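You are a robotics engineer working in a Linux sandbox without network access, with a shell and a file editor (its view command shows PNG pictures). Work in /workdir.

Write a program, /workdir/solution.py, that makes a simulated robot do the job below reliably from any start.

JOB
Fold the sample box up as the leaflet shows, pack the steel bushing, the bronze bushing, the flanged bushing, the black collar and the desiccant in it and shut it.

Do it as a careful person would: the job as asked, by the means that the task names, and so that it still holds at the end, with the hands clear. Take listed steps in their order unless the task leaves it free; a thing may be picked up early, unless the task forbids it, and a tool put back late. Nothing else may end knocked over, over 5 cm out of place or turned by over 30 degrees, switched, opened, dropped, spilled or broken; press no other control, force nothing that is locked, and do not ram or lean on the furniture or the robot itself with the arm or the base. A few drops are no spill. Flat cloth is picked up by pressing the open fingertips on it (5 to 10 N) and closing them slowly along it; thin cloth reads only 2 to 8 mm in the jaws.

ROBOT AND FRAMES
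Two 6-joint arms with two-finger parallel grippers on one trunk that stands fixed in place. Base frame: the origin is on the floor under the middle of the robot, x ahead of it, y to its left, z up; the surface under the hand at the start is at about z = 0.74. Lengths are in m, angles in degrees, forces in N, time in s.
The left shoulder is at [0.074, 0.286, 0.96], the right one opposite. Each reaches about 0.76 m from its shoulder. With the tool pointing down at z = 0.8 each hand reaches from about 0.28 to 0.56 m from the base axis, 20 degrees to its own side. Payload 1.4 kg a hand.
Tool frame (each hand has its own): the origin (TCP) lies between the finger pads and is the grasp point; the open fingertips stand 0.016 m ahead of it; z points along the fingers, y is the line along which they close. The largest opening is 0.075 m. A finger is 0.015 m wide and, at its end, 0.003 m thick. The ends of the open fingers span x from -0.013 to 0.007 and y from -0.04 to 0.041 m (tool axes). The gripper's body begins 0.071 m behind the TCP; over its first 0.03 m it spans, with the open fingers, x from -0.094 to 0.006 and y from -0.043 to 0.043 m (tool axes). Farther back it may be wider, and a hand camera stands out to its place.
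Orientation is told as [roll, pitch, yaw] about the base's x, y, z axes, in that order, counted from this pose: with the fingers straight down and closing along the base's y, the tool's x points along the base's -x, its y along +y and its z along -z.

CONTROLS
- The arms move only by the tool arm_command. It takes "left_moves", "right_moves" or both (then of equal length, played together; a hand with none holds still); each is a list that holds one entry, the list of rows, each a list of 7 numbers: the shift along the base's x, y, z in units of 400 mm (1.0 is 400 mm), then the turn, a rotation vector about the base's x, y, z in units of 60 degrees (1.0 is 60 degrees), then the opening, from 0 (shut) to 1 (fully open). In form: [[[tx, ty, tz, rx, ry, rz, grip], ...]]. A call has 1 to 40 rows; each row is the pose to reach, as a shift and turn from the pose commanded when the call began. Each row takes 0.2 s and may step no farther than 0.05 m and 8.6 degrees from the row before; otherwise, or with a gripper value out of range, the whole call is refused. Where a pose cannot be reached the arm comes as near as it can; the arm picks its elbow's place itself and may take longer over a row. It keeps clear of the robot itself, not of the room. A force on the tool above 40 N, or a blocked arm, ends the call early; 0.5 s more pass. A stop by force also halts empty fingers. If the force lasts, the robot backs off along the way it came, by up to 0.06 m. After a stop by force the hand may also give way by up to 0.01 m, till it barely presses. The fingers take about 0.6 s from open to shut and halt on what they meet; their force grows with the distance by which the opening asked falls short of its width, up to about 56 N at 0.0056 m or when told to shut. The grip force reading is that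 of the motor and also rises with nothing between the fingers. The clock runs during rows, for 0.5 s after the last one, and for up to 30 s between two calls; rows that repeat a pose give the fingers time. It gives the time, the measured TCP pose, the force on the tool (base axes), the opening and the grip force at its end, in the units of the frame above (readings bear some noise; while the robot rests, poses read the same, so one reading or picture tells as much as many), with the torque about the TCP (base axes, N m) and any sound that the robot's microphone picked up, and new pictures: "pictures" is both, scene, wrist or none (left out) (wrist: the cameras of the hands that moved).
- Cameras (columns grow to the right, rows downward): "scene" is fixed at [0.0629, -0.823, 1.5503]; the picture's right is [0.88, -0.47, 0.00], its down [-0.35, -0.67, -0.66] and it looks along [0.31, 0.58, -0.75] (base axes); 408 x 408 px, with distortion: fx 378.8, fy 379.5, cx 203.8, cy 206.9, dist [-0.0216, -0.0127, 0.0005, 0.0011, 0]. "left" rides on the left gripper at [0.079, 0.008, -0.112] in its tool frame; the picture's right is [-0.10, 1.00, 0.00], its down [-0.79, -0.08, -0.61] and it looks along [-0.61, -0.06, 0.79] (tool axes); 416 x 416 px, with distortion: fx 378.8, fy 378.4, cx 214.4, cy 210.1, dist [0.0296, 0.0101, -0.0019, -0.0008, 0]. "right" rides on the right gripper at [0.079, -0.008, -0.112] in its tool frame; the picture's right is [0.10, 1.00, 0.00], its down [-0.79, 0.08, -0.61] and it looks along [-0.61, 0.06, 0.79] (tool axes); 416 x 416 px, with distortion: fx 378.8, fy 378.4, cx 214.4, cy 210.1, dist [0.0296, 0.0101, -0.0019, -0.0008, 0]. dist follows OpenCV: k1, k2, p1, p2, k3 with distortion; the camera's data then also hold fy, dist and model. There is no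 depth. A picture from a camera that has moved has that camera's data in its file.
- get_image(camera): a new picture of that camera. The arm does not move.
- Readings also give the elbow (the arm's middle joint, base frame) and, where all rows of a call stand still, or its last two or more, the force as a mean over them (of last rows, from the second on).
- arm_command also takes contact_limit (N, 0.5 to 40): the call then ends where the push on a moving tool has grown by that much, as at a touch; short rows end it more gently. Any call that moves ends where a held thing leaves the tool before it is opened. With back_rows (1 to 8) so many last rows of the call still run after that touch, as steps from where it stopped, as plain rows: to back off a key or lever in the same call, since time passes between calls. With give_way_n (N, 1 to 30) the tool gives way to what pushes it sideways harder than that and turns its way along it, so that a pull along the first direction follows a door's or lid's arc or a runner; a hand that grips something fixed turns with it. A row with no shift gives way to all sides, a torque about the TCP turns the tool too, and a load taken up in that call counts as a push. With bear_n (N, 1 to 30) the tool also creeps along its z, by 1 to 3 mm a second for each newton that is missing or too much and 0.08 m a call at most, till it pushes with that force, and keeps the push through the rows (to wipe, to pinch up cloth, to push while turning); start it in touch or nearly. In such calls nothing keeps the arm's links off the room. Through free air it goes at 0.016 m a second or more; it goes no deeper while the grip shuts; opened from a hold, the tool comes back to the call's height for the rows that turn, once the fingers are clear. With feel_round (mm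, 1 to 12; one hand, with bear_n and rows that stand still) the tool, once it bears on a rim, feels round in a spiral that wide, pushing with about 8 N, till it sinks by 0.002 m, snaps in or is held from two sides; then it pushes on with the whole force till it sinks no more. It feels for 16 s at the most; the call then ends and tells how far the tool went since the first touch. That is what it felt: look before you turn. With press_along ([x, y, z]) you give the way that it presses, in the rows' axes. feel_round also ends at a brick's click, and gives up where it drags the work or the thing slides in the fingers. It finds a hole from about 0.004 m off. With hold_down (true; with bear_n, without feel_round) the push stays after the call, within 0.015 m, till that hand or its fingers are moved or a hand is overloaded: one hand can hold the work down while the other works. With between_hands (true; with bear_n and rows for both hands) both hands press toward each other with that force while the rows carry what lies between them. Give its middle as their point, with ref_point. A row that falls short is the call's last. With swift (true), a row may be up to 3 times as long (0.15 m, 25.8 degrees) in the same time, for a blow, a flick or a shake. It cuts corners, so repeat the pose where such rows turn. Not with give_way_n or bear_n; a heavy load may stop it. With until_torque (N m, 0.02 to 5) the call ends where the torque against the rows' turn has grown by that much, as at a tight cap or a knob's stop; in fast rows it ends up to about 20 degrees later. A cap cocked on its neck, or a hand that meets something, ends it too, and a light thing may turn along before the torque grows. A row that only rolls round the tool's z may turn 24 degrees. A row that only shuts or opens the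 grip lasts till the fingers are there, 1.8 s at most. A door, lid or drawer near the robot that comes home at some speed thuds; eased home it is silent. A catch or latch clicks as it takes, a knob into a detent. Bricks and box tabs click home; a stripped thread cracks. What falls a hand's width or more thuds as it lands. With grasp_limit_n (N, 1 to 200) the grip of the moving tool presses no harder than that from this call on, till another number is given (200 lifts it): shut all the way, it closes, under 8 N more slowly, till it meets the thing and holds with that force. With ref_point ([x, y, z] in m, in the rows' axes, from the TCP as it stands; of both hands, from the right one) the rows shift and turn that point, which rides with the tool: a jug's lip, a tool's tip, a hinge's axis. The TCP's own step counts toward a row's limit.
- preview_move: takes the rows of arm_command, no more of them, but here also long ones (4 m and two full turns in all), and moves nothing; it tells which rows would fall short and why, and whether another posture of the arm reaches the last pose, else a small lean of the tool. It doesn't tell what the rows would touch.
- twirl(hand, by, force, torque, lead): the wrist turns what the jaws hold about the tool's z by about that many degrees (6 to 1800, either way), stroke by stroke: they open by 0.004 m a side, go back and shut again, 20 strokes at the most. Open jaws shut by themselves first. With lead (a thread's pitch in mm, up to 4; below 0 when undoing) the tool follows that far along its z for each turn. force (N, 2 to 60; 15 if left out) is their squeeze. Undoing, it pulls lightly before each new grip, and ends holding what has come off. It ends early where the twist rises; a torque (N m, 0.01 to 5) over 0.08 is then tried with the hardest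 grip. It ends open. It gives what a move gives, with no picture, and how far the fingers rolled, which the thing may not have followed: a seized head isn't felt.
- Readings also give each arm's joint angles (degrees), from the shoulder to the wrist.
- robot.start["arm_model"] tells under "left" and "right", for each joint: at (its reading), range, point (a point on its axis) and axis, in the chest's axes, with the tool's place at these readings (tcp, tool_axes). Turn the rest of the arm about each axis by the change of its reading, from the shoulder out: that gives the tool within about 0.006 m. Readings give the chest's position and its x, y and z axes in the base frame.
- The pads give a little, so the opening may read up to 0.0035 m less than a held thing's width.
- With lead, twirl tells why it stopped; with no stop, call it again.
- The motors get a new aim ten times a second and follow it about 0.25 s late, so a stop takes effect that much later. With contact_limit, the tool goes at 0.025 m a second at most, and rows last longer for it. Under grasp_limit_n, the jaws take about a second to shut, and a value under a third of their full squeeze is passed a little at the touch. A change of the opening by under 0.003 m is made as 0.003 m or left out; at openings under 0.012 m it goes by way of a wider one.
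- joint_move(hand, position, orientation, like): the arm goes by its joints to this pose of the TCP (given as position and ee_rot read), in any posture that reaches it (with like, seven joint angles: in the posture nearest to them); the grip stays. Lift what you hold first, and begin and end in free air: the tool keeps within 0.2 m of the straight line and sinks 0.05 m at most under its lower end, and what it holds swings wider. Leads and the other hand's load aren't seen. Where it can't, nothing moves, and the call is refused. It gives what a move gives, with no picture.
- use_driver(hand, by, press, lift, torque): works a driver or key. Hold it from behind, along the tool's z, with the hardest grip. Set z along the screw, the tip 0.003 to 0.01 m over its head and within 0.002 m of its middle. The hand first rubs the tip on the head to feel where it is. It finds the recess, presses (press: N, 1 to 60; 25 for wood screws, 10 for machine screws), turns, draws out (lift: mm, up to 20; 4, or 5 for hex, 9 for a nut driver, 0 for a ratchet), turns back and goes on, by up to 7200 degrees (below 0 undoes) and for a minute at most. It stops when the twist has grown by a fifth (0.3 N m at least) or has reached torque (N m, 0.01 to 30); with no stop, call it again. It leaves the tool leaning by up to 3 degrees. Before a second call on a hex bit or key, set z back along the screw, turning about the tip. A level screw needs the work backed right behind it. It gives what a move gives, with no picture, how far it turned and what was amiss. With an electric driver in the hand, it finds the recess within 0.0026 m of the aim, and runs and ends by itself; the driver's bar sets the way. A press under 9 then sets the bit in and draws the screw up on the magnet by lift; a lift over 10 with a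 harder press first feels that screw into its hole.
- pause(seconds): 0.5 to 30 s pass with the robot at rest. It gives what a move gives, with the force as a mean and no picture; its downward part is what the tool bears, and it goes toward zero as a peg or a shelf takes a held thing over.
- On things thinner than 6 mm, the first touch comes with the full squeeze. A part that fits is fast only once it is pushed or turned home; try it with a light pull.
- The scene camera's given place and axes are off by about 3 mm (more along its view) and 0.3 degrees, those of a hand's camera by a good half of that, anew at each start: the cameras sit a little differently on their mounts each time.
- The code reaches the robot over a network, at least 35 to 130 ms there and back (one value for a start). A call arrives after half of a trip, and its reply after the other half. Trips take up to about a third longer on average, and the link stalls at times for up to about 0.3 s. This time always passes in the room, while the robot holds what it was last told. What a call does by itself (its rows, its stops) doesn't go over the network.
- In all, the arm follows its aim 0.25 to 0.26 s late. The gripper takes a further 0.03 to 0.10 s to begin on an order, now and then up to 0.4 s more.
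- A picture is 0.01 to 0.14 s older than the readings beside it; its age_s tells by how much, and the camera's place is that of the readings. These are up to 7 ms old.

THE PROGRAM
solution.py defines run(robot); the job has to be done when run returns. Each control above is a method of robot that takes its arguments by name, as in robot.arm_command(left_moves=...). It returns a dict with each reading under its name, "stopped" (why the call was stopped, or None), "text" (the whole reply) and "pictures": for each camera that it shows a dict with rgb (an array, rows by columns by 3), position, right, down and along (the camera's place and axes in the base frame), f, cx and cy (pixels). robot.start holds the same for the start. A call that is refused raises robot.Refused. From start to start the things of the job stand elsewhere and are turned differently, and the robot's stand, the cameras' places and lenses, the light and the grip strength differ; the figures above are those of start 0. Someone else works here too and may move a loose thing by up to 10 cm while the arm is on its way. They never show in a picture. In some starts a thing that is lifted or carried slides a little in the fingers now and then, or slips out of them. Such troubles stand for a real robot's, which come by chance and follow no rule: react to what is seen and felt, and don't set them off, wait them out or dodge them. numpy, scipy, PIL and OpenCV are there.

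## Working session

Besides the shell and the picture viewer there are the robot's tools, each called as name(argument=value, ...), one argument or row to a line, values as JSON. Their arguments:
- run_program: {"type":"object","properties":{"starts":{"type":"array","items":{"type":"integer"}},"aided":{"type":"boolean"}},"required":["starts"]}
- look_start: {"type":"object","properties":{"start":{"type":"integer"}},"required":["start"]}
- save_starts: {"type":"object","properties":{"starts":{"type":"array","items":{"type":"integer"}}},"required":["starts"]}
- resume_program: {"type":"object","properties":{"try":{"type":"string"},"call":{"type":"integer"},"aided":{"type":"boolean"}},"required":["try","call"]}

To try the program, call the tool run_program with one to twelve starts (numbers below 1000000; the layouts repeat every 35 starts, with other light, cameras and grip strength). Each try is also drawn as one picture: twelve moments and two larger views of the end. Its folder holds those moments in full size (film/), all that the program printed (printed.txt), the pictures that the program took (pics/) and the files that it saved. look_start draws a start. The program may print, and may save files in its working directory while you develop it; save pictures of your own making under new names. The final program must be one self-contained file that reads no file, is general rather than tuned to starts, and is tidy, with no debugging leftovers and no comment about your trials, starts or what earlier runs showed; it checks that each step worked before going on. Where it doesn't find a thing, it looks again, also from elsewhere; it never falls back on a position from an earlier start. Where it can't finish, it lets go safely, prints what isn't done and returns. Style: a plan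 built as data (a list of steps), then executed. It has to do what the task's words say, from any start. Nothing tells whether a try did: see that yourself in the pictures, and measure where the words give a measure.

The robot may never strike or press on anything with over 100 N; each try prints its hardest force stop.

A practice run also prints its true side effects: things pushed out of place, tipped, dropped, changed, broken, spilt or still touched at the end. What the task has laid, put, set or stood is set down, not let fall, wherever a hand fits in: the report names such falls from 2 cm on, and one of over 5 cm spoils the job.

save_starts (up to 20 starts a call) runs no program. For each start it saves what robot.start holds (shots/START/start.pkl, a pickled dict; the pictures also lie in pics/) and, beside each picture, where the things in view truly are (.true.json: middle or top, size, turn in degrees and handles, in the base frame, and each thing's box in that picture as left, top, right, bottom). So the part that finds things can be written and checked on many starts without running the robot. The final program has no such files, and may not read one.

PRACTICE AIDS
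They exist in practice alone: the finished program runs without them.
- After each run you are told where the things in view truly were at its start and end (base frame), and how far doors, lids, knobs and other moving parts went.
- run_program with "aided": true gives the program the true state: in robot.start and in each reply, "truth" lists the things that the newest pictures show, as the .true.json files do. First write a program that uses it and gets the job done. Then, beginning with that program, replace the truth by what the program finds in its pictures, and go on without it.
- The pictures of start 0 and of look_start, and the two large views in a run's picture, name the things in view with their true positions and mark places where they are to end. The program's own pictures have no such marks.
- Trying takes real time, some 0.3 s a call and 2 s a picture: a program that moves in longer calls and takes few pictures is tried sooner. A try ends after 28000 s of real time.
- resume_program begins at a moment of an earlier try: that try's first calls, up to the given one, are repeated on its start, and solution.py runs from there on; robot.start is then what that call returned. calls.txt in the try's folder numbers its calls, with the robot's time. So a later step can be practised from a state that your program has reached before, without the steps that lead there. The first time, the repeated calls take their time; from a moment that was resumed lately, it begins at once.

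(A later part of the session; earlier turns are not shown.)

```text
truly, at the start (base frame, m): sample box middle [0.508, -0.23, 0.741], turned 166.0 degrees; steel bushing middle [0.501, -0.007, 0.75], turned -169.0 degrees; sample box inside top [0.508, -0.232, 0.743], turned 166.0 degrees; bronze bushing middle [0.479, 0.189, 0.75], turned 101.0 degrees; flanged bushing middle [0.671, 0.197, 0.75], turned 169.0 degrees; black collar middle [0.428, 0.063, 0.748], turned 113.0 degrees; desiccant middle [0.577, 0.138, 0.75], turned 71.0 degrees; sample box right front ear middle [0.418, -0.097, 0.741], turned to -0.0 degrees (shut 90.0, open 0.0); sample box right side middle [0.392, -0.201, 0.741], turned to 0.0 degrees (shut 90.0, open 0.0); sample box right back ear middle [0.367, -0.303, 0.741], turned to 0.0 degrees (shut 90.0, open 0.0); sample box inner wall middle [0.547, -0.076, 0.741], turned to 0.0 degrees (shut 90.0, open 0.0); sample box front wall middle [0.534, -0.128, 0.741], turned to -0.0 degrees (shut 90.0, open 0.0); sample box wall top middle [0.54, -0.102, 0.741], turned to -0.0 degrees (shut 90.0, open 0.0); sample box right lid wing middle [0.351, -0.406, 0.741], turned to 0.0 degrees (shut 90.0, open 0.0); sample box back wall middle [0.483, -0.332, 0.741], turned to -0.0 degrees (shut 90.0, open 0.0)
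truly, at the end (base frame, m): sample box middle [0.442, -0.058, 0.741], turned -134.0 degrees; sample box inside top [0.443, -0.059, 0.743], turned -134.0 degrees; flanged bushing middle [0.479, -0.069, 0.753], turned 109.0 degrees; desiccant middle [0.577, 0.138, 0.75], turned 71.0 degrees; sample box right lid wing middle [0.504, -0.249, 0.821], turned to 85.3 degrees (shut 90.0, open 0.0); sample box right back ear middle [0.451, -0.165, 0.765], turned to 82.7 degrees (shut 90.0, open 0.0); sample box right side middle [0.374, -0.127, 0.765], turned to 89.8 degrees (shut 90.0, open 0.0); sample box lid flap middle [0.614, -0.226, 0.868], turned to 77.6 degrees (shut 90.0, open 0.0); sample box lid middle [0.575, -0.188, 0.805], turned to 13.2 degrees (shut 90.0, open 0.0); sample box wall top middle [0.386, -0.003, 0.788], turned to 94.8 degrees (shut 90.0, open 0.0); sample box front wall middle [0.384, 0.0, 0.765], turned to 89.4 degrees (shut 90.0, open 0.0); sample box inner wall middle [0.389, -0.005, 0.765], turned to 84.4 degrees (shut 90.0, open 0.0); sample box back wall middle [0.516, -0.13, 0.751], turned to 23.0 degrees (shut 90.0, open 0.0); sample box left side middle [0.51, 0.011, 0.765], turned to 89.8 degrees (shut 90.0, open 0.0)
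truly, parts that move: sample box right front ear turns from 90 (shut) to 0 (open) degrees: -0 at the start, -13.2 to 140.6 on the way, 89.6 at the end; sample box right side turns from 90 (shut) to 0 (open) degrees: 0 at the start, 0 to 140.8 on the way, 89.8 at the end; sample box right back ear turns from 90 (shut) to 0 (open) degrees: 0 at the start, -13.1 to 139 on the way, 82.7 at the end; sample box inner wall turns from 90 (shut) to 0 (open) degrees: 0 at the start, -0.7 to 108.4 on the way, 84.4 at the end; sample box front wall turns from 90 (shut) to 0 (open) degrees: -0 at the start, -0.4 to 90.6 on the way, 89.4 at the end; sample box wall top turns from 90 (shut) to 0 (open) degrees: -0 at the start, -0.1 to 128.1 on the way, 94.8 at the end; sample box right lid wing turns from 90 (shut) to 0 (open) degrees: 0 at the start, 0 to 144 on the way, 85.3 at the end; sample box back wall turns from 90 (shut) to 0 (open) degrees: -0 at the start, -1.1 to 27.2 on the way, 23 at the end
Stopped: the right hand cannot look at the box. Not done: pack the black collar; pack the desiccant; check the contents; shut the lid; take the hands clear.

start 168: the program ran to its end; ended at 2428 s after 917 calls; force stops 0; side effects: none; picture: runs/133_start168/film.png
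truly, at the start (base frame, m): sample box middle [0.411, -0.188, 0.741], turned -172.0 degrees; steel bushing middle [0.411, 0.04, 0.75], turned -21.0 degrees; sample box inside top [0.411, -0.19, 0.743], turned -172.0 degrees; bronze bushing middle [0.645, 0.136, 0.75], turned -91.0 degrees; black collar middle [0.527, 0.032, 0.748], turned 165.0 degrees; desiccant middle [0.601, 0.037, 0.75], turned 101.0 degrees; sample box right side middle [0.292, -0.205, 0.741], turned to 0.0 degrees (shut 90.0, open 0.0); sample box right front ear middle [0.277, -0.099, 0.741], turned to -0.0 degrees (shut 90.0, open 0.0); sample box right back ear middle [0.308, -0.309, 0.741], turned to 0.0 degrees (shut 90.0, open 0.0); sample box front wall middle [0.396, -0.084, 0.741], turned to -0.0 degrees (shut 90.0, open 0.0); sample box back wall middle [0.426, -0.292, 0.741], turned to -0.0 degrees (shut 90.0, open 0.0); sample box wall top middle [0.392, -0.057, 0.741], turned to -0.0 degrees (shut 90.0, open 0.0); sample box inner wall middle [0.388, -0.031, 0.741], turned to 0.0 degrees (shut 90.0, open 0.0); sample box left side middle [0.53, -0.17, 0.741], turned to 0.0 degrees (shut 90.0, open 0.0); sample box right lid wing middle [0.333, -0.41, 0.741], turned to 0.0 degrees (shut 90.0, open 0.0); sample box left front ear middle [0.514, -0.064, 0.741], turned to -0.0 degrees (shut 90.0, open 0.0)
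truly, at the end (base frame, m): sample box middle [0.391, -0.231, 0.741], turned 178.0 degrees; desiccant middle [0.339, -0.202, 0.753], turned 33.0 degrees; sample box right back ear middle [0.319, -0.307, 0.765], turned to 89.6 degrees (shut 90.0, open 0.0); sample box back wall middle [0.389, -0.313, 0.765], turned to 89.8 degrees (shut 90.0, open 0.0); sample box right lid wing middle [0.299, -0.231, 0.767], turned to 87.8 degrees (shut 90.0, open 0.0); sample box lid middle [0.391, -0.236, 0.785], turned to 92.7 degrees (shut 90.0, open 0.0); sample box right side middle [0.295, -0.228, 0.765], turned to 89.6 degrees (shut 90.0, open 0.0); sample box left back ear middle [0.459, -0.312, 0.765], turned to 89.6 degrees (shut 90.0, open 0.0); sample box left lid wing middle [0.484, -0.237, 0.767], turned to 87.8 degrees (shut 90.0, open 0.0); sample box left side middle [0.488, -0.234, 0.765], turned to 89.6 degrees (shut 90.0, open 0.0); sample box wall top middle [0.394, -0.153, 0.788], turned to 92.2 degrees (shut 90.0, open 0.0); sample box lid flap middle [0.394, -0.16, 0.763], turned to 87.5 degrees (shut 90.0, open 0.0); sample box front wall middle [0.394, -0.149, 0.765], turned to 89.4 degrees (shut 90.0, open 0.0)
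truly, parts that move: sample box right side turns from 90 (shut) to 0 (open) degrees: 0 at the start, 0 to 142.1 on the way, 89.6 at the end; sample box right front ear turns from 90 (shut) to 0 (open) degrees: -0 at the start, -17.1 to 139.7 on the way, 89.6 at the end; sample box right back ear turns from 90 (shut) to 0 (open) degrees: 0 at the start, -17.1 to 138.6 on the way, 89.6 at the end; sample box front wall turns from 90 (shut) to 0 (open) degrees: -0 at the start, -1.1 to 90.6 on the way, 89.4 at the end; sample box back wall turns from 90 (shut) to 0 (open) degrees: -0 at the start, -0.8 to 89.8 on the way, 89.8 at the end; sample box wall top turns from 90 (shut) to 0 (open) degrees: -0 at the start, -0.1 to 93.7 on the way, 92.2 at the end; sample box inner wall turns from 90 (shut) to 0 (open) degrees: 0 at the start, -0.9 to 122.9 on the way, 86.9 at the end; sample box left side turns from 90 (shut) to 0 (open) degrees: 0 at the start, 0 to 144.6 on the way, 89.6 at the end

start 169: the program ran to its end; ended at 2856 s after 1091 calls; force stops 0; side effects: none; picture: runs/133_start169/film.png
truly, at the start (base frame, m): sample box middle [0.478, -0.141, 0.741], turned 159.0 degrees; steel bushing middle [0.539, 0.107, 0.75], turned 32.0 degrees; sample box inside top [0.478, -0.143, 0.743], turned 159.0 degrees; bronze bushing middle [0.657, 0.13, 0.75], turned -37.0 degrees; flanged bushing middle [0.602, 0.25, 0.75], turned 27.0 degrees; black collar middle [0.485, 0.251, 0.748], turned -150.0 degrees; desiccant middle [0.371, 0.139, 0.75], turned -85.0 degrees; sample box right side middle [0.366, -0.098, 0.741], turned to 0.0 degrees (shut 90.0, open 0.0); sample box right back ear middle [0.329, -0.196, 0.741], turned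 to 0.0 degrees (shut 90.0, open 0.0); sample box right front ear middle [0.405, 0.002, 0.741], turned to -0.0 degrees (shut 90.0, open 0.0); sample box right lid wing middle [0.3, -0.296, 0.741], turned to 0.0 degrees (shut 90.0, open 0.0); sample box front wall middle [0.516, -0.043, 0.741], turned to -0.0 degrees (shut 90.0, open 0.0); sample box back wall middle [0.44, -0.24, 0.741], turned to -0.0 degrees (shut 90.0, open 0.0); sample box wall top middle [0.526, -0.018, 0.741], turned to -0.0 degrees (shut 90.0, open 0.0); sample box inner wall middle [0.536, 0.006, 0.741], turned to 0.0 degrees (shut 90.0, open 0.0); sample box lid middle [0.404, -0.333, 0.741], turned to -0.0 degrees (shut 90.0, open 0.0)
truly, at the end (base frame, m): sample box middle [0.412, -0.226, 0.741], turned 177.0 degrees; steel bushing middle [0.411, -0.2, 0.753], turned -129.0 degrees; sample box inside top [0.412, -0.227, 0.743], turned 177.0 degrees; bronze bushing middle [0.466, -0.203, 0.753], turned -114.0 degrees; flanged bushing middle [0.435, -0.259, 0.753], turned -75.0 degrees; black collar middle [0.378, -0.256, 0.751], turned 111.0 degrees; sample box right back ear middle [0.338, -0.301, 0.765], turned to 89.5 degrees (shut 90.0, open 0.0); sample box back wall middle [0.408, -0.308, 0.765], turned to 89.1 degrees (shut 90.0, open 0.0); sample box right lid wing middle [0.319, -0.225, 0.767], turned to 87.8 degrees (shut 90.0, open 0.0); sample box right side middle [0.315, -0.221, 0.765], turned to 89.8 degrees (shut 90.0, open 0.0); sample box lid middle [0.411, -0.231, 0.785], turned to 93.3 degrees (shut 90.0, open 0.0); sample box left side middle [0.508, -0.231, 0.765], turned to 89.8 degrees (shut 90.0, open 0.0); sample box wall top middle [0.416, -0.147, 0.788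], turned to 94.9 degrees (shut 90.0, open 0.0); sample box front wall middle [0.416, -0.144, 0.765], turned to 89.4 degrees (shut 90.0, open 0.0)
truly, parts that move: sample box right side turns from 90 (shut) to 0 (open) degrees: 0 at the start, 0 to 142.9 on the way, 89.8 at the end; sample box right back ear turns from 90 (shut) to 0 (open) degrees: 0 at the start, -19.3 to 138.9 on the way, 89.5 at the end; sample box right front ear turns from 90 (shut) to 0 (open) degrees: -0 at the start, -19.4 to 139.3 on the way, 89.6 at the end; sample box right lid wing turns from 90 (shut) to 0 (open) degrees: 0 at the start, 0 to 146.2 on the way, 87.8 at the end; sample box front wall turns from 90 (shut) to 0 (open) degrees: -0 at the start, -0.3 to 90.6 on the way, 89.4 at the end; sample box back wall turns from 90 (shut) to 0 (open) degrees: -0 at the start, -0.9 to 89.3 on the way, 89.1 at the end; sample box wall top turns from 90 (shut) to 0 (open) degrees: -0 at the start, -0.1 to 111.2 on the way, 94.9 at the end; sample box inner wall turns from 90 (shut) to 0 (open) degrees: 0 at the start, -1.3 to 107.1 on the way, 84.3 at the end
```

```bash
cd /workdir && for d in runs/133_*; do echo "$d: $(cat $d/printed.txt)"; done; tail -75 runs/133_start167/calls.txt | cut -c1-170; ls runs/133_start167/pics | grep png | sort -n | tail -22; cat strip.py
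```

```text
runs/133_start158: 
runs/133_start159: 
runs/133_start160: 
runs/133_start161: 
runs/133_start162: 
runs/133_start163: 
runs/133_start164: 
runs/133_start165: 
runs/133_start166: 
runs/133_start167: Stopped: the right hand cannot look at the box. Not done: pack the black collar; pack the desiccant; check the contents; shut the lid; take the hands clear.
runs/133_start168: 
runs/133_start169: 
979 2739.8 s arm_command
980 2739.9 s get_image
981 2746.5 s arm_command
982 2746.6 s get_image
983 2752.2 s arm_command
984 2753.4 s arm_command
985 2753.5 s get_image
986 2756.6 s arm_command
987 2757.6 s arm_command
988 2757.7 s get_image
989 2759.9 s arm_command
990 2761.9 s arm_command
991 2762.7 s arm_command
992 2763.5 s arm_command
993 2768.4 s arm_command
994 2769.4 s arm_command
995 2771.0 s arm_command
996 2772.0 s arm_command
997 2774.3 s arm_command
998 2776.8 s arm_command
999 2778.2 s arm_command
1000 2778.3 s get_image
1001 2782.7 s arm_command
1002 2787.2 s arm_command
1003 2788.2 s arm_command
1004 2788.3 s get_image
1005 2790.5 s arm_command
1006 2791.5 s arm_command
1007 2793.8 s arm_command
1008 2794.6 s arm_command
1009 2795.4 s arm_command
1010 2799.0 s arm_command
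1011 2800.2 s arm_command
1012 2800.3 s get_image
1013 2802.2 s arm_command
1014 2803.2 s arm_command
1015 2805.2 s arm_command
1016 2806.9 s arm_command
1017 2808.3 s arm_command
1018 2808.4 s get_image
1019 2812.7 s arm_command
1020 2813.8 s arm_command
1021 2813.8 s get_image
1022 2816.0 s arm_command
1023 2817.0 s arm_command
1024 2818.0 s arm_command
1025 2819.0 s arm_command
1026 2824.7 s arm_command
1027 2825.5 s arm_command
1028 2826.5 s arm_command
1029 2828.7 s arm_command
1030 2829.7 s arm_command
1031 2830.7 s arm_command
1032 2831.7 s arm_command
1033 2837.3 s arm_command
1034 2838.1 s arm_command
1035 2839.2 s arm_command
1036 2841.2 s arm_command
1037 2842.2 s arm_command
1038 2843.2 s arm_command
1039 2848.8 s arm_command
1040 2849.6 s arm_command
1041 2850.4 s arm_command
1042 2852.2 s arm_command
1043 2853.2 s arm_command
1044 2859.0 s arm_command
1045 2859.1 s get_image
1046 2862.0 s arm_command
1047 2862.1 s get_image
1048 2862.5 s get_image
1049 2866.7 s arm_command
1050 2866.8 s get_image
1051 2870.5 s arm_command
1052 2870.6 s get_image
1053 2875.2 s arm_command
1032_right.png
1034_right.png
1036_right.png
1038_right.png
1040_right.png
1043_left.png
1045_left.png
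1047_left.png
1049_left.png
1051_left.png
1054_left.png
1058_left.png
1070_left.png
1074_right.png
1082_right.png
1088_right.png
1091_right.png
1115_right.png
1117_right.png
1118_scene.png
1120_right.png
1122_right.png
import sys,glob,os
from PIL import Image, ImageDraw
n=lambda f:int(os.path.basename(f).split('_')[0])
d,a,b=sys.argv[1],int(sys.argv[2]),int(sys.argv[3])
W=int(sys.argv[4]) if len(sys.argv)>4 else 208
fs=sorted(glob.glob(d+'/pics/*.png'),key=n)
fs=fs[a:b or None] if a<0 else [f for f in fs if a<=n(f)<=b]
C=1248//W
im=Image.new('RGB',(W*C,W*((len(fs)+C-1)//C)))
for k,f in enumerate(fs):
    t=Image.open(f).convert('RGB').resize((W,W)); ImageDraw.Draw(t).text((3,3),os.path.basename(f),fill=(255,255,0)); im.paste(t,(k%C*W,k//C*W))
im.save('m1.png')
```

```bash
cd /workdir && cat p7_pack.py
```

```text
# ---------------------------------------------------------------- packing

def grasp(job, hand, name, xy, tilt, spare, floor=0, headings=None):
    """The best way for a hand, tilted so far, to stand round a part at xy with spare mm in the jaws; None if there is none."""
    part, best = PARTS[name], (3, None)
    ahead, leeway = np.interp(tilt, [44, 51, 52], [4, -2, -8]), 0 if floor or tilt > 45 else 8 * MM
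    for heading in headings or hand.arm.bearing(xy) + np.array([0, 15, -15, 30, -30, 50, -50, 70, -70, 90, -90]):
        z = floor + max(6 + (part.diameter - part.waist) / 4, 1.6 * (tilt - 45)) + 5.5 * sin(tilt) + ahead * cos(tilt)
        w = drawn_back(dict(p=np.array([*xy, TABLE + z * MM]), R=facing(heading, tilt), push=NONE), -ahead)
        beyond = dict(w, p=w['p'] + leeway * turn(Z, hand.arm.bearing(xy)) @ X)
        if hand.arm.reach([above(beyond, 66 if floor else 36), w]) == 2 and job.apart(hand, w):
            room = min(10, job.room(w, part.diameter + spare, name))
            best = max(best, (room, w), key=lambda entry: entry[0])
            if room == 10:
                break
    return best[1]


def in_the_way(job, xy):
    """Whether a part there would meet the box's front or the left hand at work on it."""
    return FAR_X - 0.13 < xy[0] < FAR_X + 0.15 and xy[1] < WALLED_Y + (0.22 if xy[0] < FAR_X + 0.02 else 0.19)


def free_spots(job, name, spots):
    """Those of the spots that leave room round a part, the roomiest first."""
    room = lambda xy: min([np.linalg.norm(xy - other) for n, other in job.parts.items() if n != name] + [0.12])
    return sorted((xy for xy in np.array(spots) if room(xy) > 0.07), key=lambda xy: -room(xy))


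def free_slots(job, name):
    """Places in the box that are clear of the packed parts and of the way of wings and flap, nearest to the part's own first."""
    radius, own = PARTS[name].diameter / 2, np.array(PARTS[name].slot)
    spots = own + 4 * np.mgrid[-28:29, -20:21].reshape(2, -1).T
    gaps = [np.linalg.norm(spots - at, axis=1) - PARTS[other].diameter / 2 for other, at in job.packed.items()]
    room = np.min([*gaps, 86 - np.abs(spots[:, 0]), 72 - np.abs(spots[:, 1] + 8)], 0) - radius
    order = np.argsort(np.linalg.norm(spots - own, axis=1) - 5 * np.minimum(room, 6))
    return [job.box.at(*spots[k], 0)[:2] for k in order if room[k] > 2][:24]


def plan_carry(job, name, goals, hands, floor=0):
    """A hand, how it takes the part, and how it sets it down at the first of the goals that it can; or None."""
    headings = [job.box.yaw + swing for swing in (0, 15, -15)] if floor else None
    for tilt in (0, 10, 20) if floor else (0, 10, 20, 30, 38, 44, 47, 49, 51, 52):
        for hand in hands:
            pick = grasp(job, hand, name, job.parts[name], tilt, 24)
            for goal in goals if pick else []:
                place = grasp(job, hand, name, goal, tilt, 9 if floor else 20, floor, headings)
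                if place:
                    return hand, pick, place, goal
    return None


def take_hold(hand, part, pick):
    """Shuts the jaws on a part, above its flange and well below its top; gives how much higher (mm) than planned they hold it."""
    up = 0
    for last in (False, False, True):
        hand.move(above(pick, 20), above(pick, up, rows=3), settle=3, within=3)
        hand.jaws(0, 40)
        hang, on_flange = (hand.arm.pose()[0] - pick['p'])[2] / MM, hand.arm.width > part.waist + 4
        if last or (hang < 7 and not on_flange):
            return hang
        hand.jaws(part.diameter + 20)
        up += 3 if on_flange else -3


def carry(job, name, hand, pick, place, goal, floor=0):
    """Takes a part to the goal. Gives whether it is seen to stand there; else its place is known anew or not at all."""
    part, xy, height = PARTS[name], job.parts[name], 78 if floor else 46
    job.alone(hand).travel(above(pick, 32, grip=part.diameter + 24), height=42, settle=1)
    seen = job.sight_part(hand, name, xy)
    del job.parts[name]
    if seen is None:
        return False
    if np.linalg.norm(seen - xy) > 0.008:
        job.parts[name] = seen
        return False
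    pick = dict(pick, p=pick['p'] + [*(seen - xy), 0], rough=True)
    hang = take_hold(hand, part, pick)
    pick, place, height = above(pick, hang), above(place, hang), height + max(0, hang)
    try:
        hand.pinch(40, part.waist - 5, part.waist + 4, name)
        hand.travel(above(place, 60 if floor else 30), height, settle=1)
        if floor and not job.box_stays(hand):
            raise Trouble('the box has moved')
        hand.move(above(place, 8), settle=1)
    except Trouble:
        if hand.arm.width > part.waist - 5 and np.linalg.norm(hand.arm.pose()[0] - pick['p']) > 0.01:
            hand.travel(pick, height)
        hand.jaws(part.diameter + 8)
        hand.move(above(hand.here(), 50, rough=True))
        return False
    hand.persist(dict(place, push=-1.5 * Z, at=0, rows=3), dict(rows=2), dict(push=NONE, rows=2))
    hand.persist(dict(grip=part.waist + (9 if floor else 20), rows=5))
    hand.persist(above(place, 62 if floor else 40, rough=True, rows=4))
    seen = job.sight_part(hand, name, goal, floor)
    if seen is not None:
        job.parts[name] = seen
    return seen is not None and np.linalg.norm(seen - goal) < 0.02


def rake(job, name):
    """Draws a part that is too far off to be grasped nearer, under the fingertips of the left hand laid on its side."""
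    hand, xy = job.alone(job.left), job.parts[name]
    bearing = hand.arm.bearing(xy)
    near = -turn(Z, bearing) @ X

    def on(stance, mm):
        return dict(p=[*xy, TABLE + (PARTS[name].height + 2) * MM] + mm * MM * near, R=facing(bearing, stance[0]) @ turn(Z, stance[1]), grip=0)

    stances = [(tilt, roll) for tilt in (52, 56, 60, 64) for roll in (90, -90)]
    stance, n = hand.choose(stances, lambda stance: [above(on(stance, 4), 26), on(stance, 4), on(stance, 50)])
    if n < 3:
        raise Trouble(f'the {name} is out of reach')
    hand.travel(above(on(stance, 4), 12), height=46, settle=1)
    hand.bear(on(stance, 4), 5)
    hand.persist(dict(on(stance, 50), push=2 * near - 5 * Z), dict(push=NONE, rows=2), above(on(stance, 50), 40), step=0.006)
    job.parts[name] = xy + 0.04 * near[:2]


def clear_the_way(job):
    """Finds the parts, and sets aside those that stand where the box's front is to be worked on."""
    spots = [(x, y) for y in np.arange(0.04, 0.3, 0.04) for x in np.arange(0.32, 0.55, 0.04)]
    job.survey()
    for name in PARTS:
        for _ in range(5):
            if name in job.parts and in_the_way(job, job.parts[name]):
                plan = plan_carry(job, name, free_spots(job, name, spots), [job.left])
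                if plan and not carry(job, name, *plan) and name not in job.parts:
                    job.survey()


def look_inside(job):
    """Makes sure of the box's place, and notes which parts stand in it."""
    hand, box, back = job.alone(job.right), job.box, job.box.angle['back']
    job.expect(4, 2, {'back': (back, back - 15, back + 5)})
    job.look(hand)
    place_box(job, 'far', WALLED_Y, slack=2.5)
    poses = list(job.viewpoints(hand, box.at(0, 0, 20), 0.25))
    inside = job.spot_parts([job.view_from(hand, w) for w in poses[:3]], list(PARTS), TABLE + CARD * MM)
    job.parts = {name: xy for name, xy in job.parts.items() if name not in inside}
    job.packed = {name: job.on_box(xy) for name, xy in inside.items()}


def pack(job, name):
    """The right hand puts the part in its place; a part beyond its reach is first set down nearer."""
    relay = [(x, y) for x in np.arange(0.36, 0.47, 0.025) for y in np.arange(-0.06, 0.07, 0.025) if np.hypot(x - 0.06, y + 0.3) < 0.47]
    for _ in range(10):
        if name not in job.parts:
            look_inside(job)
        if name in job.packed:
            return
        if name not in job.parts:
            job.survey()
        if name not in job.parts:
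            raise Trouble(f'the {name} is not to be seen')
        plan = plan_carry(job, name, free_slots(job, name), [job.right], CARD)
        if plan:
            done = carry(job, name, *plan, CARD)
            if name in job.parts and job.in_box(job.parts[name]):
                job.packed[name] = job.on_box(job.parts.pop(name))
                if done:
                    return
            continue
        plan = plan_carry(job, name, free_spots(job, name, relay), [job.left, job.right])
        if plan:
            carry(job, name, *plan)
        else:
            rake(job, name)
    raise Trouble(f'the {name} does not get into the box')


def check_contents(job):
    look_inside(job)
    for name in PARTS:
        if name not in job.packed:
            pack(job, name)


def clear_hands(job):
    job.park(job.left)
    job.park(job.right)


# ---------------------------------------------------------------- the plan

PLAN = [
    ('find the blank', find_blank),
    ('calibrate the right hand', calibrate, 'right'),
    ("find the table's edge", find_table_edge),
    ('square the blank', place_box, 'far', FLAT_Y),
    ('calibrate the left hand', calibrate, 'left'),
    ('find the parts', clear_the_way),
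    *[(f'fold up the {side} side', fold_up, f'{side} side', FLAT_Y) for side in ('far', 'near')],
    *[(f'fold in the {side} {end} ear', fold_ear, side, end) for side in ('near', 'far') for end in ('back', 'front')],
    ('crease the inner wall', fold_up, 'inner', FLAT_Y),
    ('raise the front wall', fold_up, 'front', FLAT_Y),
    ('roll in and lock the inner wall', lock_front),
    ('fold up the near wing', fold_wing, 'near wing'),
    ('fold up the flap', fold_up, 'flap', WALLED_Y),
    ('fold up the far wing', fold_up, 'far wing', WALLED_Y),
    ('raise the back wall', raise_back),
    ('press the front wall home', press_home),
    *[(f'pack the {name}', pack, name) for name in PARTS],
    ('check the contents', check_contents),
    ('shut the lid', close_lid),
    ('take the hands clear', clear_hands),
]


def attempt(job, step, arguments, tries=3):
    """Does a step; after a trouble it lets go, looks at the box and begins the step anew. Gives the last trouble, if it fails."""
    trouble = None
    for _ in range(tries):
        try:
            if trouble and step not in (find_blank, calibrate):
                job.expect(8, 3)
                job.look(job.right, 3)
            return step(job, *arguments)
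        except (Trouble, job.robot.Refused) as error:
            trouble = error
            if "robot's body" in str(error):
                job.standoff = min(job.standoff + 0.015, 0.03)
            job.let_go()
    return trouble


def run(robot):
    job = Job(robot)
    for number, (_, step, *arguments) in enumerate(PLAN):
        trouble = attempt(job, step, arguments)
        if trouble:
            print(f'Stopped: {trouble}. Not done: ' + '; '.join(entry[0] for entry in PLAN[number:]) + '.')
            return
```

View /workdir/runs/133_start167/film.png

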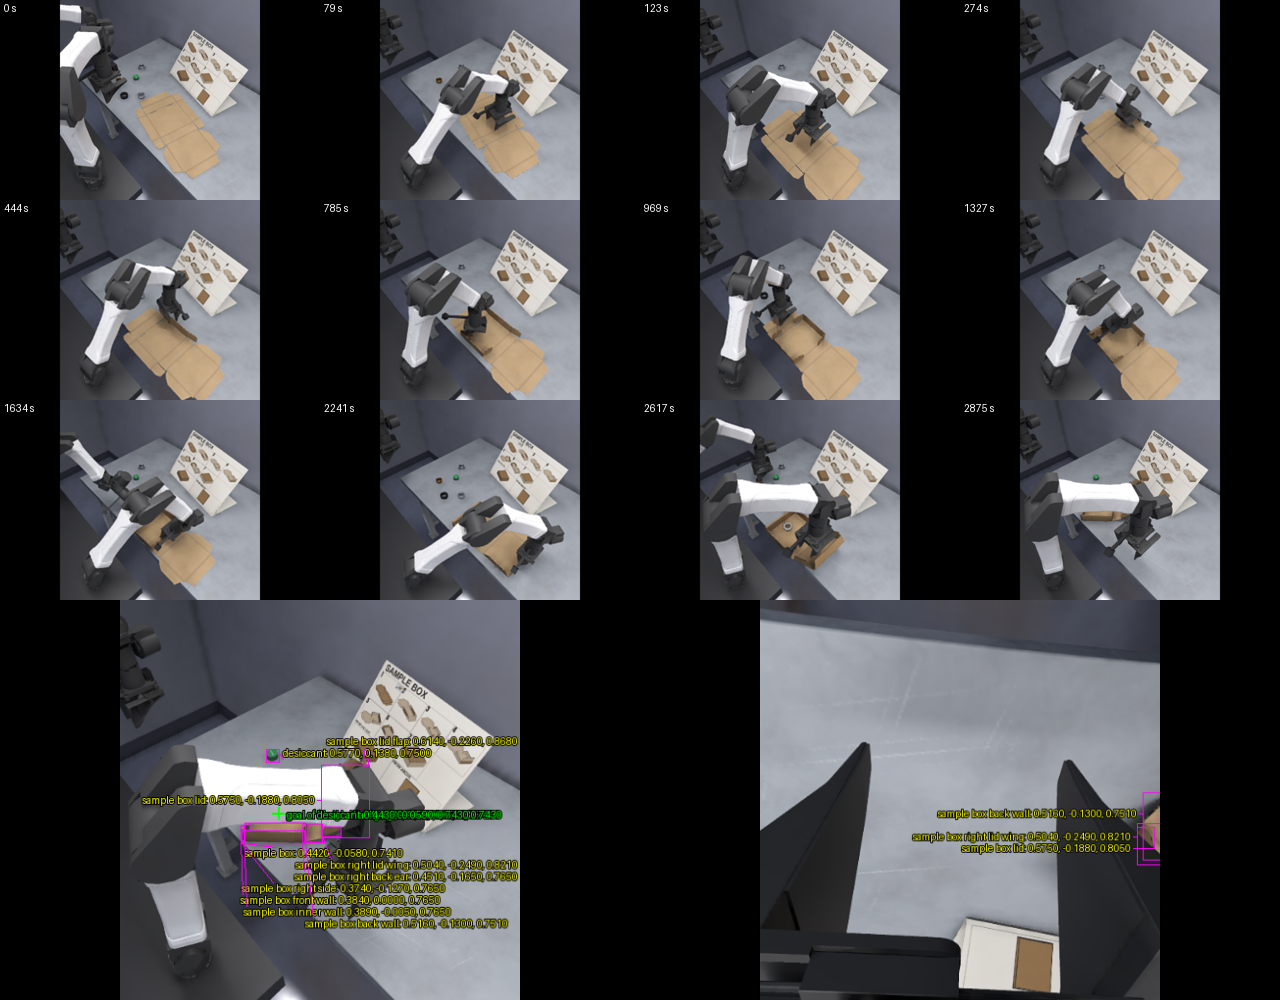

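```bash
cd /workdir && python strip.py runs/133_start167 -18 0 312; sed -n 1,400p p4_job.py
```

```text
# ---------------------------------------------------------------- the work place

PARK = {'left': np.array([0.27, 0.33, 0.93]), 'right': np.array([0.30, -0.42, 0.93])}
CAMERA = np.array([0.079, 0, -0.128])                  # from the fingertips, in tool axes
STAND = 0.5, 0.08                                      # a looking hand keeps off the leaflet's stand, beyond this x and right of this y
TRUNK = np.array([0.17, 0.4, 0.95])                    # and off the robot's trunk, which lies within these x, y and z


@functools.lru_cache
def hand_points(width):
    """Points on the surface of a hand, in tool axes from between the fingertips."""
    heights, backs, thicknesses = np.transpose(FINGER)
    points = [(x, s * (width / 2 + y), -h) for h in (0, 8, 16, 24, 34, 44, 54, 66, 78) for s in (-1, 1)
              for x in np.linspace(6, np.interp(h, heights, backs), 2 + h // 12) for y in (0, np.interp(h, heights, thicknesses))]
    points += [(x, y, z) for x in np.linspace(-94, 6, 9) for y in np.linspace(-43, 43, 8) for z in (-87, -117)]
    points += [(x, y, z) for x in (62, 76, 90, 105) for y in (-24, -8, 8, 24) for z in (-118, -138, -160)]
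    return np.array(points) * MM


class Job:
    """The robot's hands and what is known of the box, the parts on the table (m) and those packed (mm in the box's axes)."""

    def __init__(self, robot):
        self.robot, self.box, self.parts, self.doubts, self.heard = robot, Box(), {}, {}, ''
        self.hands = {name: Hand(self, name) for name in PARK}
        self.left, self.right = self.hands.values()
        self.arms = {name: hand.arm for name, hand in self.hands.items()}
        self.sight = Sight(self.arms, self.box)
        self.casts = {name: [] for name in robot.start['pictures']}
        self.first_views = {name: View(name, robot.start['pictures'][name], self.arms, casts) for name, casts in self.casts.items()}
        self.table_edge, self.standoff, self.packed = 0., 0., {}

    def take(self, reply):
        for arm in self.arms.values():
            arm.read(reply)
        self.heard += str(reply.get('heard', ''))
        return reply

    def view(self, name):
        return View(name, self.robot.get_image(camera=name)['pictures'][name], self.arms, self.casts[name])

    def other(self, hand):
        return self.left if hand is self.right else self.right

    def park(self, hand):
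        w = dict(p=PARK[hand.name], R=DOWN)
        if self.room(w, OPEN) < 10:
            w['p'] = w['p'] * [1, 1.2, 1]
        if np.linalg.norm(hand.arm.pose()[0] - w['p']) > 0.04:
            hand.travel(w, height=85)

    def alone(self, hand):
        self.park(self.other(hand))
        return hand

    def room(self, w, width, skip=None):
        """How far (mm) a hand at this way point stays from the box's panels and the parts."""
        return self.gap(w['p'] + hand_points(round(width)) @ w['R'].T, skip)

    def gap(self, points, skip=None):
        gaps = []
        for name, (R, t) in self.box.frames().items():
            if name != 'base':
                local = (points - t) @ R
                gaps.append(np.linalg.norm(local - np.clip(local, SLABS[name].min(0), SLABS[name].max(0)), axis=1).min() / MM)
        for name, xy in {**self.parts, **{name: self.box.at(*at, 0)[:2] for name, at in self.packed.items()}}.items():
            if name != skip:
                beside = np.linalg.norm(points[:, :2] - xy, axis=1) / MM - PARTS[name].diameter / 2
                over = (points[:, 2] - TABLE) / MM - PARTS[name].height - CARD
                gaps.append(np.hypot(np.maximum(beside, 0), np.maximum(over, 0)).min())
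        return min(gaps)

    def apart(self, hand, w):
        """Whether an arm at this way point keeps well off the other one where that is parked."""
        arm, other = hand.arm, self.other(hand).arm
        parked = other.spine(other.posture(dict(p=PARK[other.hand], R=DOWN)))
        return np.linalg.norm(arm.spine(arm.posture(w))[:, None] - parked, axis=2).min() > 0.18

    def viewpoints(self, hand, target, distance):
        """The poses in reach from which the hand's camera has the target in clear view."""
        arm = hand.arm
        for swing, tilt in [(s, t) for t in (0, 22) for s in (0, 50, -50, 95, -95)] + [(0, -18), (0, 36)]:
            R = facing(arm.bearing(target) + swing, tilt)
            w = dict(p=target - R @ (distance * SIGHTLINE + CAMERA), R=R, grip=OPEN)
            at_trunk = (np.abs(w['p'] + hand_points(OPEN) @ R.T) < TRUNK).all(1).any()
            if (w['p'][0] < STAND[0] or w['p'][1] > STAND[1]) and w['p'][2] > TABLE + 0.055 and not at_trunk:
                if self.room(w, OPEN) > 20 and self.gap(w['p'] + CAMERA[None] @ R.T) > 100 and arm.reach([w]) and self.apart(hand, w):
                    yield w

    def view_from(self, hand, w):
        """A picture from the way point, or from as near to it as the robot's own body lets the hand come."""
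        try:
            hand.travel(dict(w, rows=2))
        except Stopped as stop:
            if 'would meet' not in str(stop):
                raise
        return self.view(hand.name)

    def imagine(self, hand, w):
        """The view that the hand's camera would have from a way point."""
        view = copy.copy(self.first_views[hand.name])
        view.q = hand.arm.posture(w) - hand.arm.offset
        self.sight.place(view)
        return view

    def telling_views(self, hand, count, distances=(0.25,)):
        """Pictures of the box from where they tell the most."""
        panels = ['base', *list(self.doubts)[:2]] if self.doubts else ['base', 'top', 'lid', 'near side', 'far side']
        corners = dict(zip(PANELS, self.box.corners()))
        poses = [w for name in panels for d in distances for w in self.viewpoints(hand, corners[name].mean(0), d)]
        if not poses:
            raise Trouble(f'the {hand.name} hand cannot look at the box')
        return [self.view_from(hand, poses[k]) for k in self.sight.best_views([self.imagine(hand, w) for w in poses], count)]

    def expect(self, shift, spin, hinges=None):
        """Notes what a move should do: the box may slip (mm, degrees), and hinges end at (angle, lowest, highest)."""
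        self.sight.loosen(shift, spin)
        for name, (angle, low, high) in (hinges or {}).items():
            self.doubts[name] = low, high
            self.sight.settle(name, angle, (high - low) / 4)

    def digest(self, views):
        """Takes in pictures of the box, unless they don't show it near where it was."""
        state, cov = self.sight.get(), self.sight.cov.copy()
        for view in views:
            self.sight.place(view)
            for at in self.packed.values():
                fill(view.free, view.project(self.box.at(*at, 0) + AROUND), 0)
        if self.sight.update(views, self.doubts) < 0.11:
            return True
        self.sight.set(state)
        self.sight.cov = cov
        return False

    def search(self, hand, swing=48):
        """Looks for the box all over the table: with the scene camera, and if that isn't enough with a hand's too."""
        views, spots = [self.view('scene')], [np.array([0.44, y, TABLE]) for y in (-0.2, -0.4, 0)]
        while self.sight.find_box(views, swing) < 0.4:
            if not spots:
                raise Trouble('the box is not to be seen')
            views += [self.view_from(hand, w) for w in list(self.viewpoints(hand, spots.pop(0), 0.34))[:2]]
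        self.sight.loosen(20, 6)
        self.sight.update(views)

    def look(self, hand, count=2):
        """Measures where the box is and how far its hinges are folded."""
        if not self.digest(self.telling_views(hand, count)):
            self.search(hand)
            if not self.digest(self.telling_views(hand, count + 1)):
                raise Trouble('the box does not look as it should')
        self.doubts = {}

    def arrive(self, hand, pose, height=60):
        """Brings the hand to pose(), which goes with the box, and makes sure from there that the box is still in place."""
        for _ in range(3):
            w = pose()
            hand.travel(w, height, settle=1)
            self.sight.loosen(1, 0.3)
            if not self.digest([self.view(hand.name)]):
                self.search(hand)
                self.look(hand)
            elif np.linalg.norm(pose()['p'] - w['p']) < 8 * MM:
                return hand.move(pose())
        raise Trouble('the box does not stay where it was seen')

    def box_stays(self, hand):
        """Whether the hand's camera, looking past the part that it holds, shows the box where it was."""
        view, before = self.view(hand.name), self.box.corners()[0]
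        fill(view.free, view.project(view.tcp + 1.2 * AROUND * [1, 1, 1.6] - 0.034 * Z), 0)
        self.sight.loosen(2, 0.6)
        return self.digest([view]) and np.abs(self.box.corners()[0] - before).max() < 8 * MM

    def on_box(self, xy):
        return self.box.local([*xy, TABLE])[:2]

    def in_box(self, xy):
        return (np.abs(self.on_box(xy)) < (95, 80)).all()

    def spot_parts(self, views, names, floor=TABLE):
        """The places of those of the named parts that the pictures show, in the box or outside it as floor tells."""
        spots = []
        for view in views:
            self.sight.place(view)
            for score, name, xy in view.rings(names, *view.field(floor), floor):
                if self.in_box(xy) == (floor > TABLE):
                    near = [spot for spot in spots if np.linalg.norm(next(iter(spot.values()))[1] - xy) < 0.02]
                    spots += [] if near else [{}]
                    spot = (near or spots[-1:])[0]
                    spot[name] = max(spot.get(name, (0, xy)), (score, xy), key=lambda entry: entry[0])
        scores = np.array([[spot.get(name, (0,))[0] for spot in spots] for name in names]).reshape(len(names), -1)
        pairs = zip(*linear_sum_assignment(scores, maximize=True))
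        return {names[i]: spots[j][names[i]][1] for i, j in pairs if scores[i, j] > 0.42}

    def sight_part(self, hand, name, xy, floor=0):
        """Where a part near xy stands for this hand, or None. How large it looks tells how far away it is."""
        view = self.view(hand.name)
        self.sight.place(view)
        found = [(score, spot) for height in range(-8, 7, 2)
                 for score, _, spot in view.rings([name], xy, 0.055, TABLE + (floor + height) * MM) if np.linalg.norm(spot - xy) < 0.035]
        best, at = max(found, default=(0, xy), key=lambda entry: entry[0])
        if best > 0.42:
            return np.mean([spot for score, spot in found if score > best - 0.06 and np.linalg.norm(spot - at) < 0.015], 0)
        return None

    def survey(self):
        """Looks over the table, each time where it is least well seen so far, till all parts that are not yet packed are found."""
        names, views, found = [name for name in PARTS if name not in self.packed], [], {}
        cells = np.mgrid[0.24:0.77:0.02, -0.5:0.45:0.02, TABLE:1].reshape(3, -1).T
        targets = np.mgrid[0.3:0.75:0.1, -0.4:0.45:0.13, TABLE:1].reshape(3, -1).T + np.random.uniform(-0.03, 0.03) * (X + Y)
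        poses = [(hand, w) for hand in (self.right, self.left) for target in targets for w in self.viewpoints(self.alone(hand), target, 0.35)]
        clear = np.array([self.imagine(hand, w).clarity(cells) for hand, w in poses])
        need = np.where(cells[:, 1] > self.box.origin[1] + 0.12, 1, 0.05)
        while len(views) < (5 if len(found) == len(names) else 16):
            k = np.argmax(clear @ need)
            need, clear[k] = need * (1 - 0.85 * clear[k]), 0
            views.append(self.view_from(self.alone(poses[k][0]), poses[k][1]))
            found = self.spot_parts(views, names)
        self.parts = found

    def let_go(self):
        """Opens both hands and takes them clear of the work."""
        for hand in (self.right, self.left):
            if self.room(hand.here(), hand.arm.width) < 20 or hand.arm.pose()[0][2] < TABLE + 0.05:
                with contextlib.suppress(Trouble, self.robot.Refused):
                    hand.arm.forget(hand.arm.aim)
                    hand.persist(dict(grip=min(OPEN, hand.arm.width + 16), rows=4, rough=True))
                    hand.persist(above(drawn_back(hand.here(), 45), 15, rough=True))
        for hand in (self.right, self.left, self.right):
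            with contextlib.suppress(Trouble, self.robot.Refused):
                self.park(hand)
```

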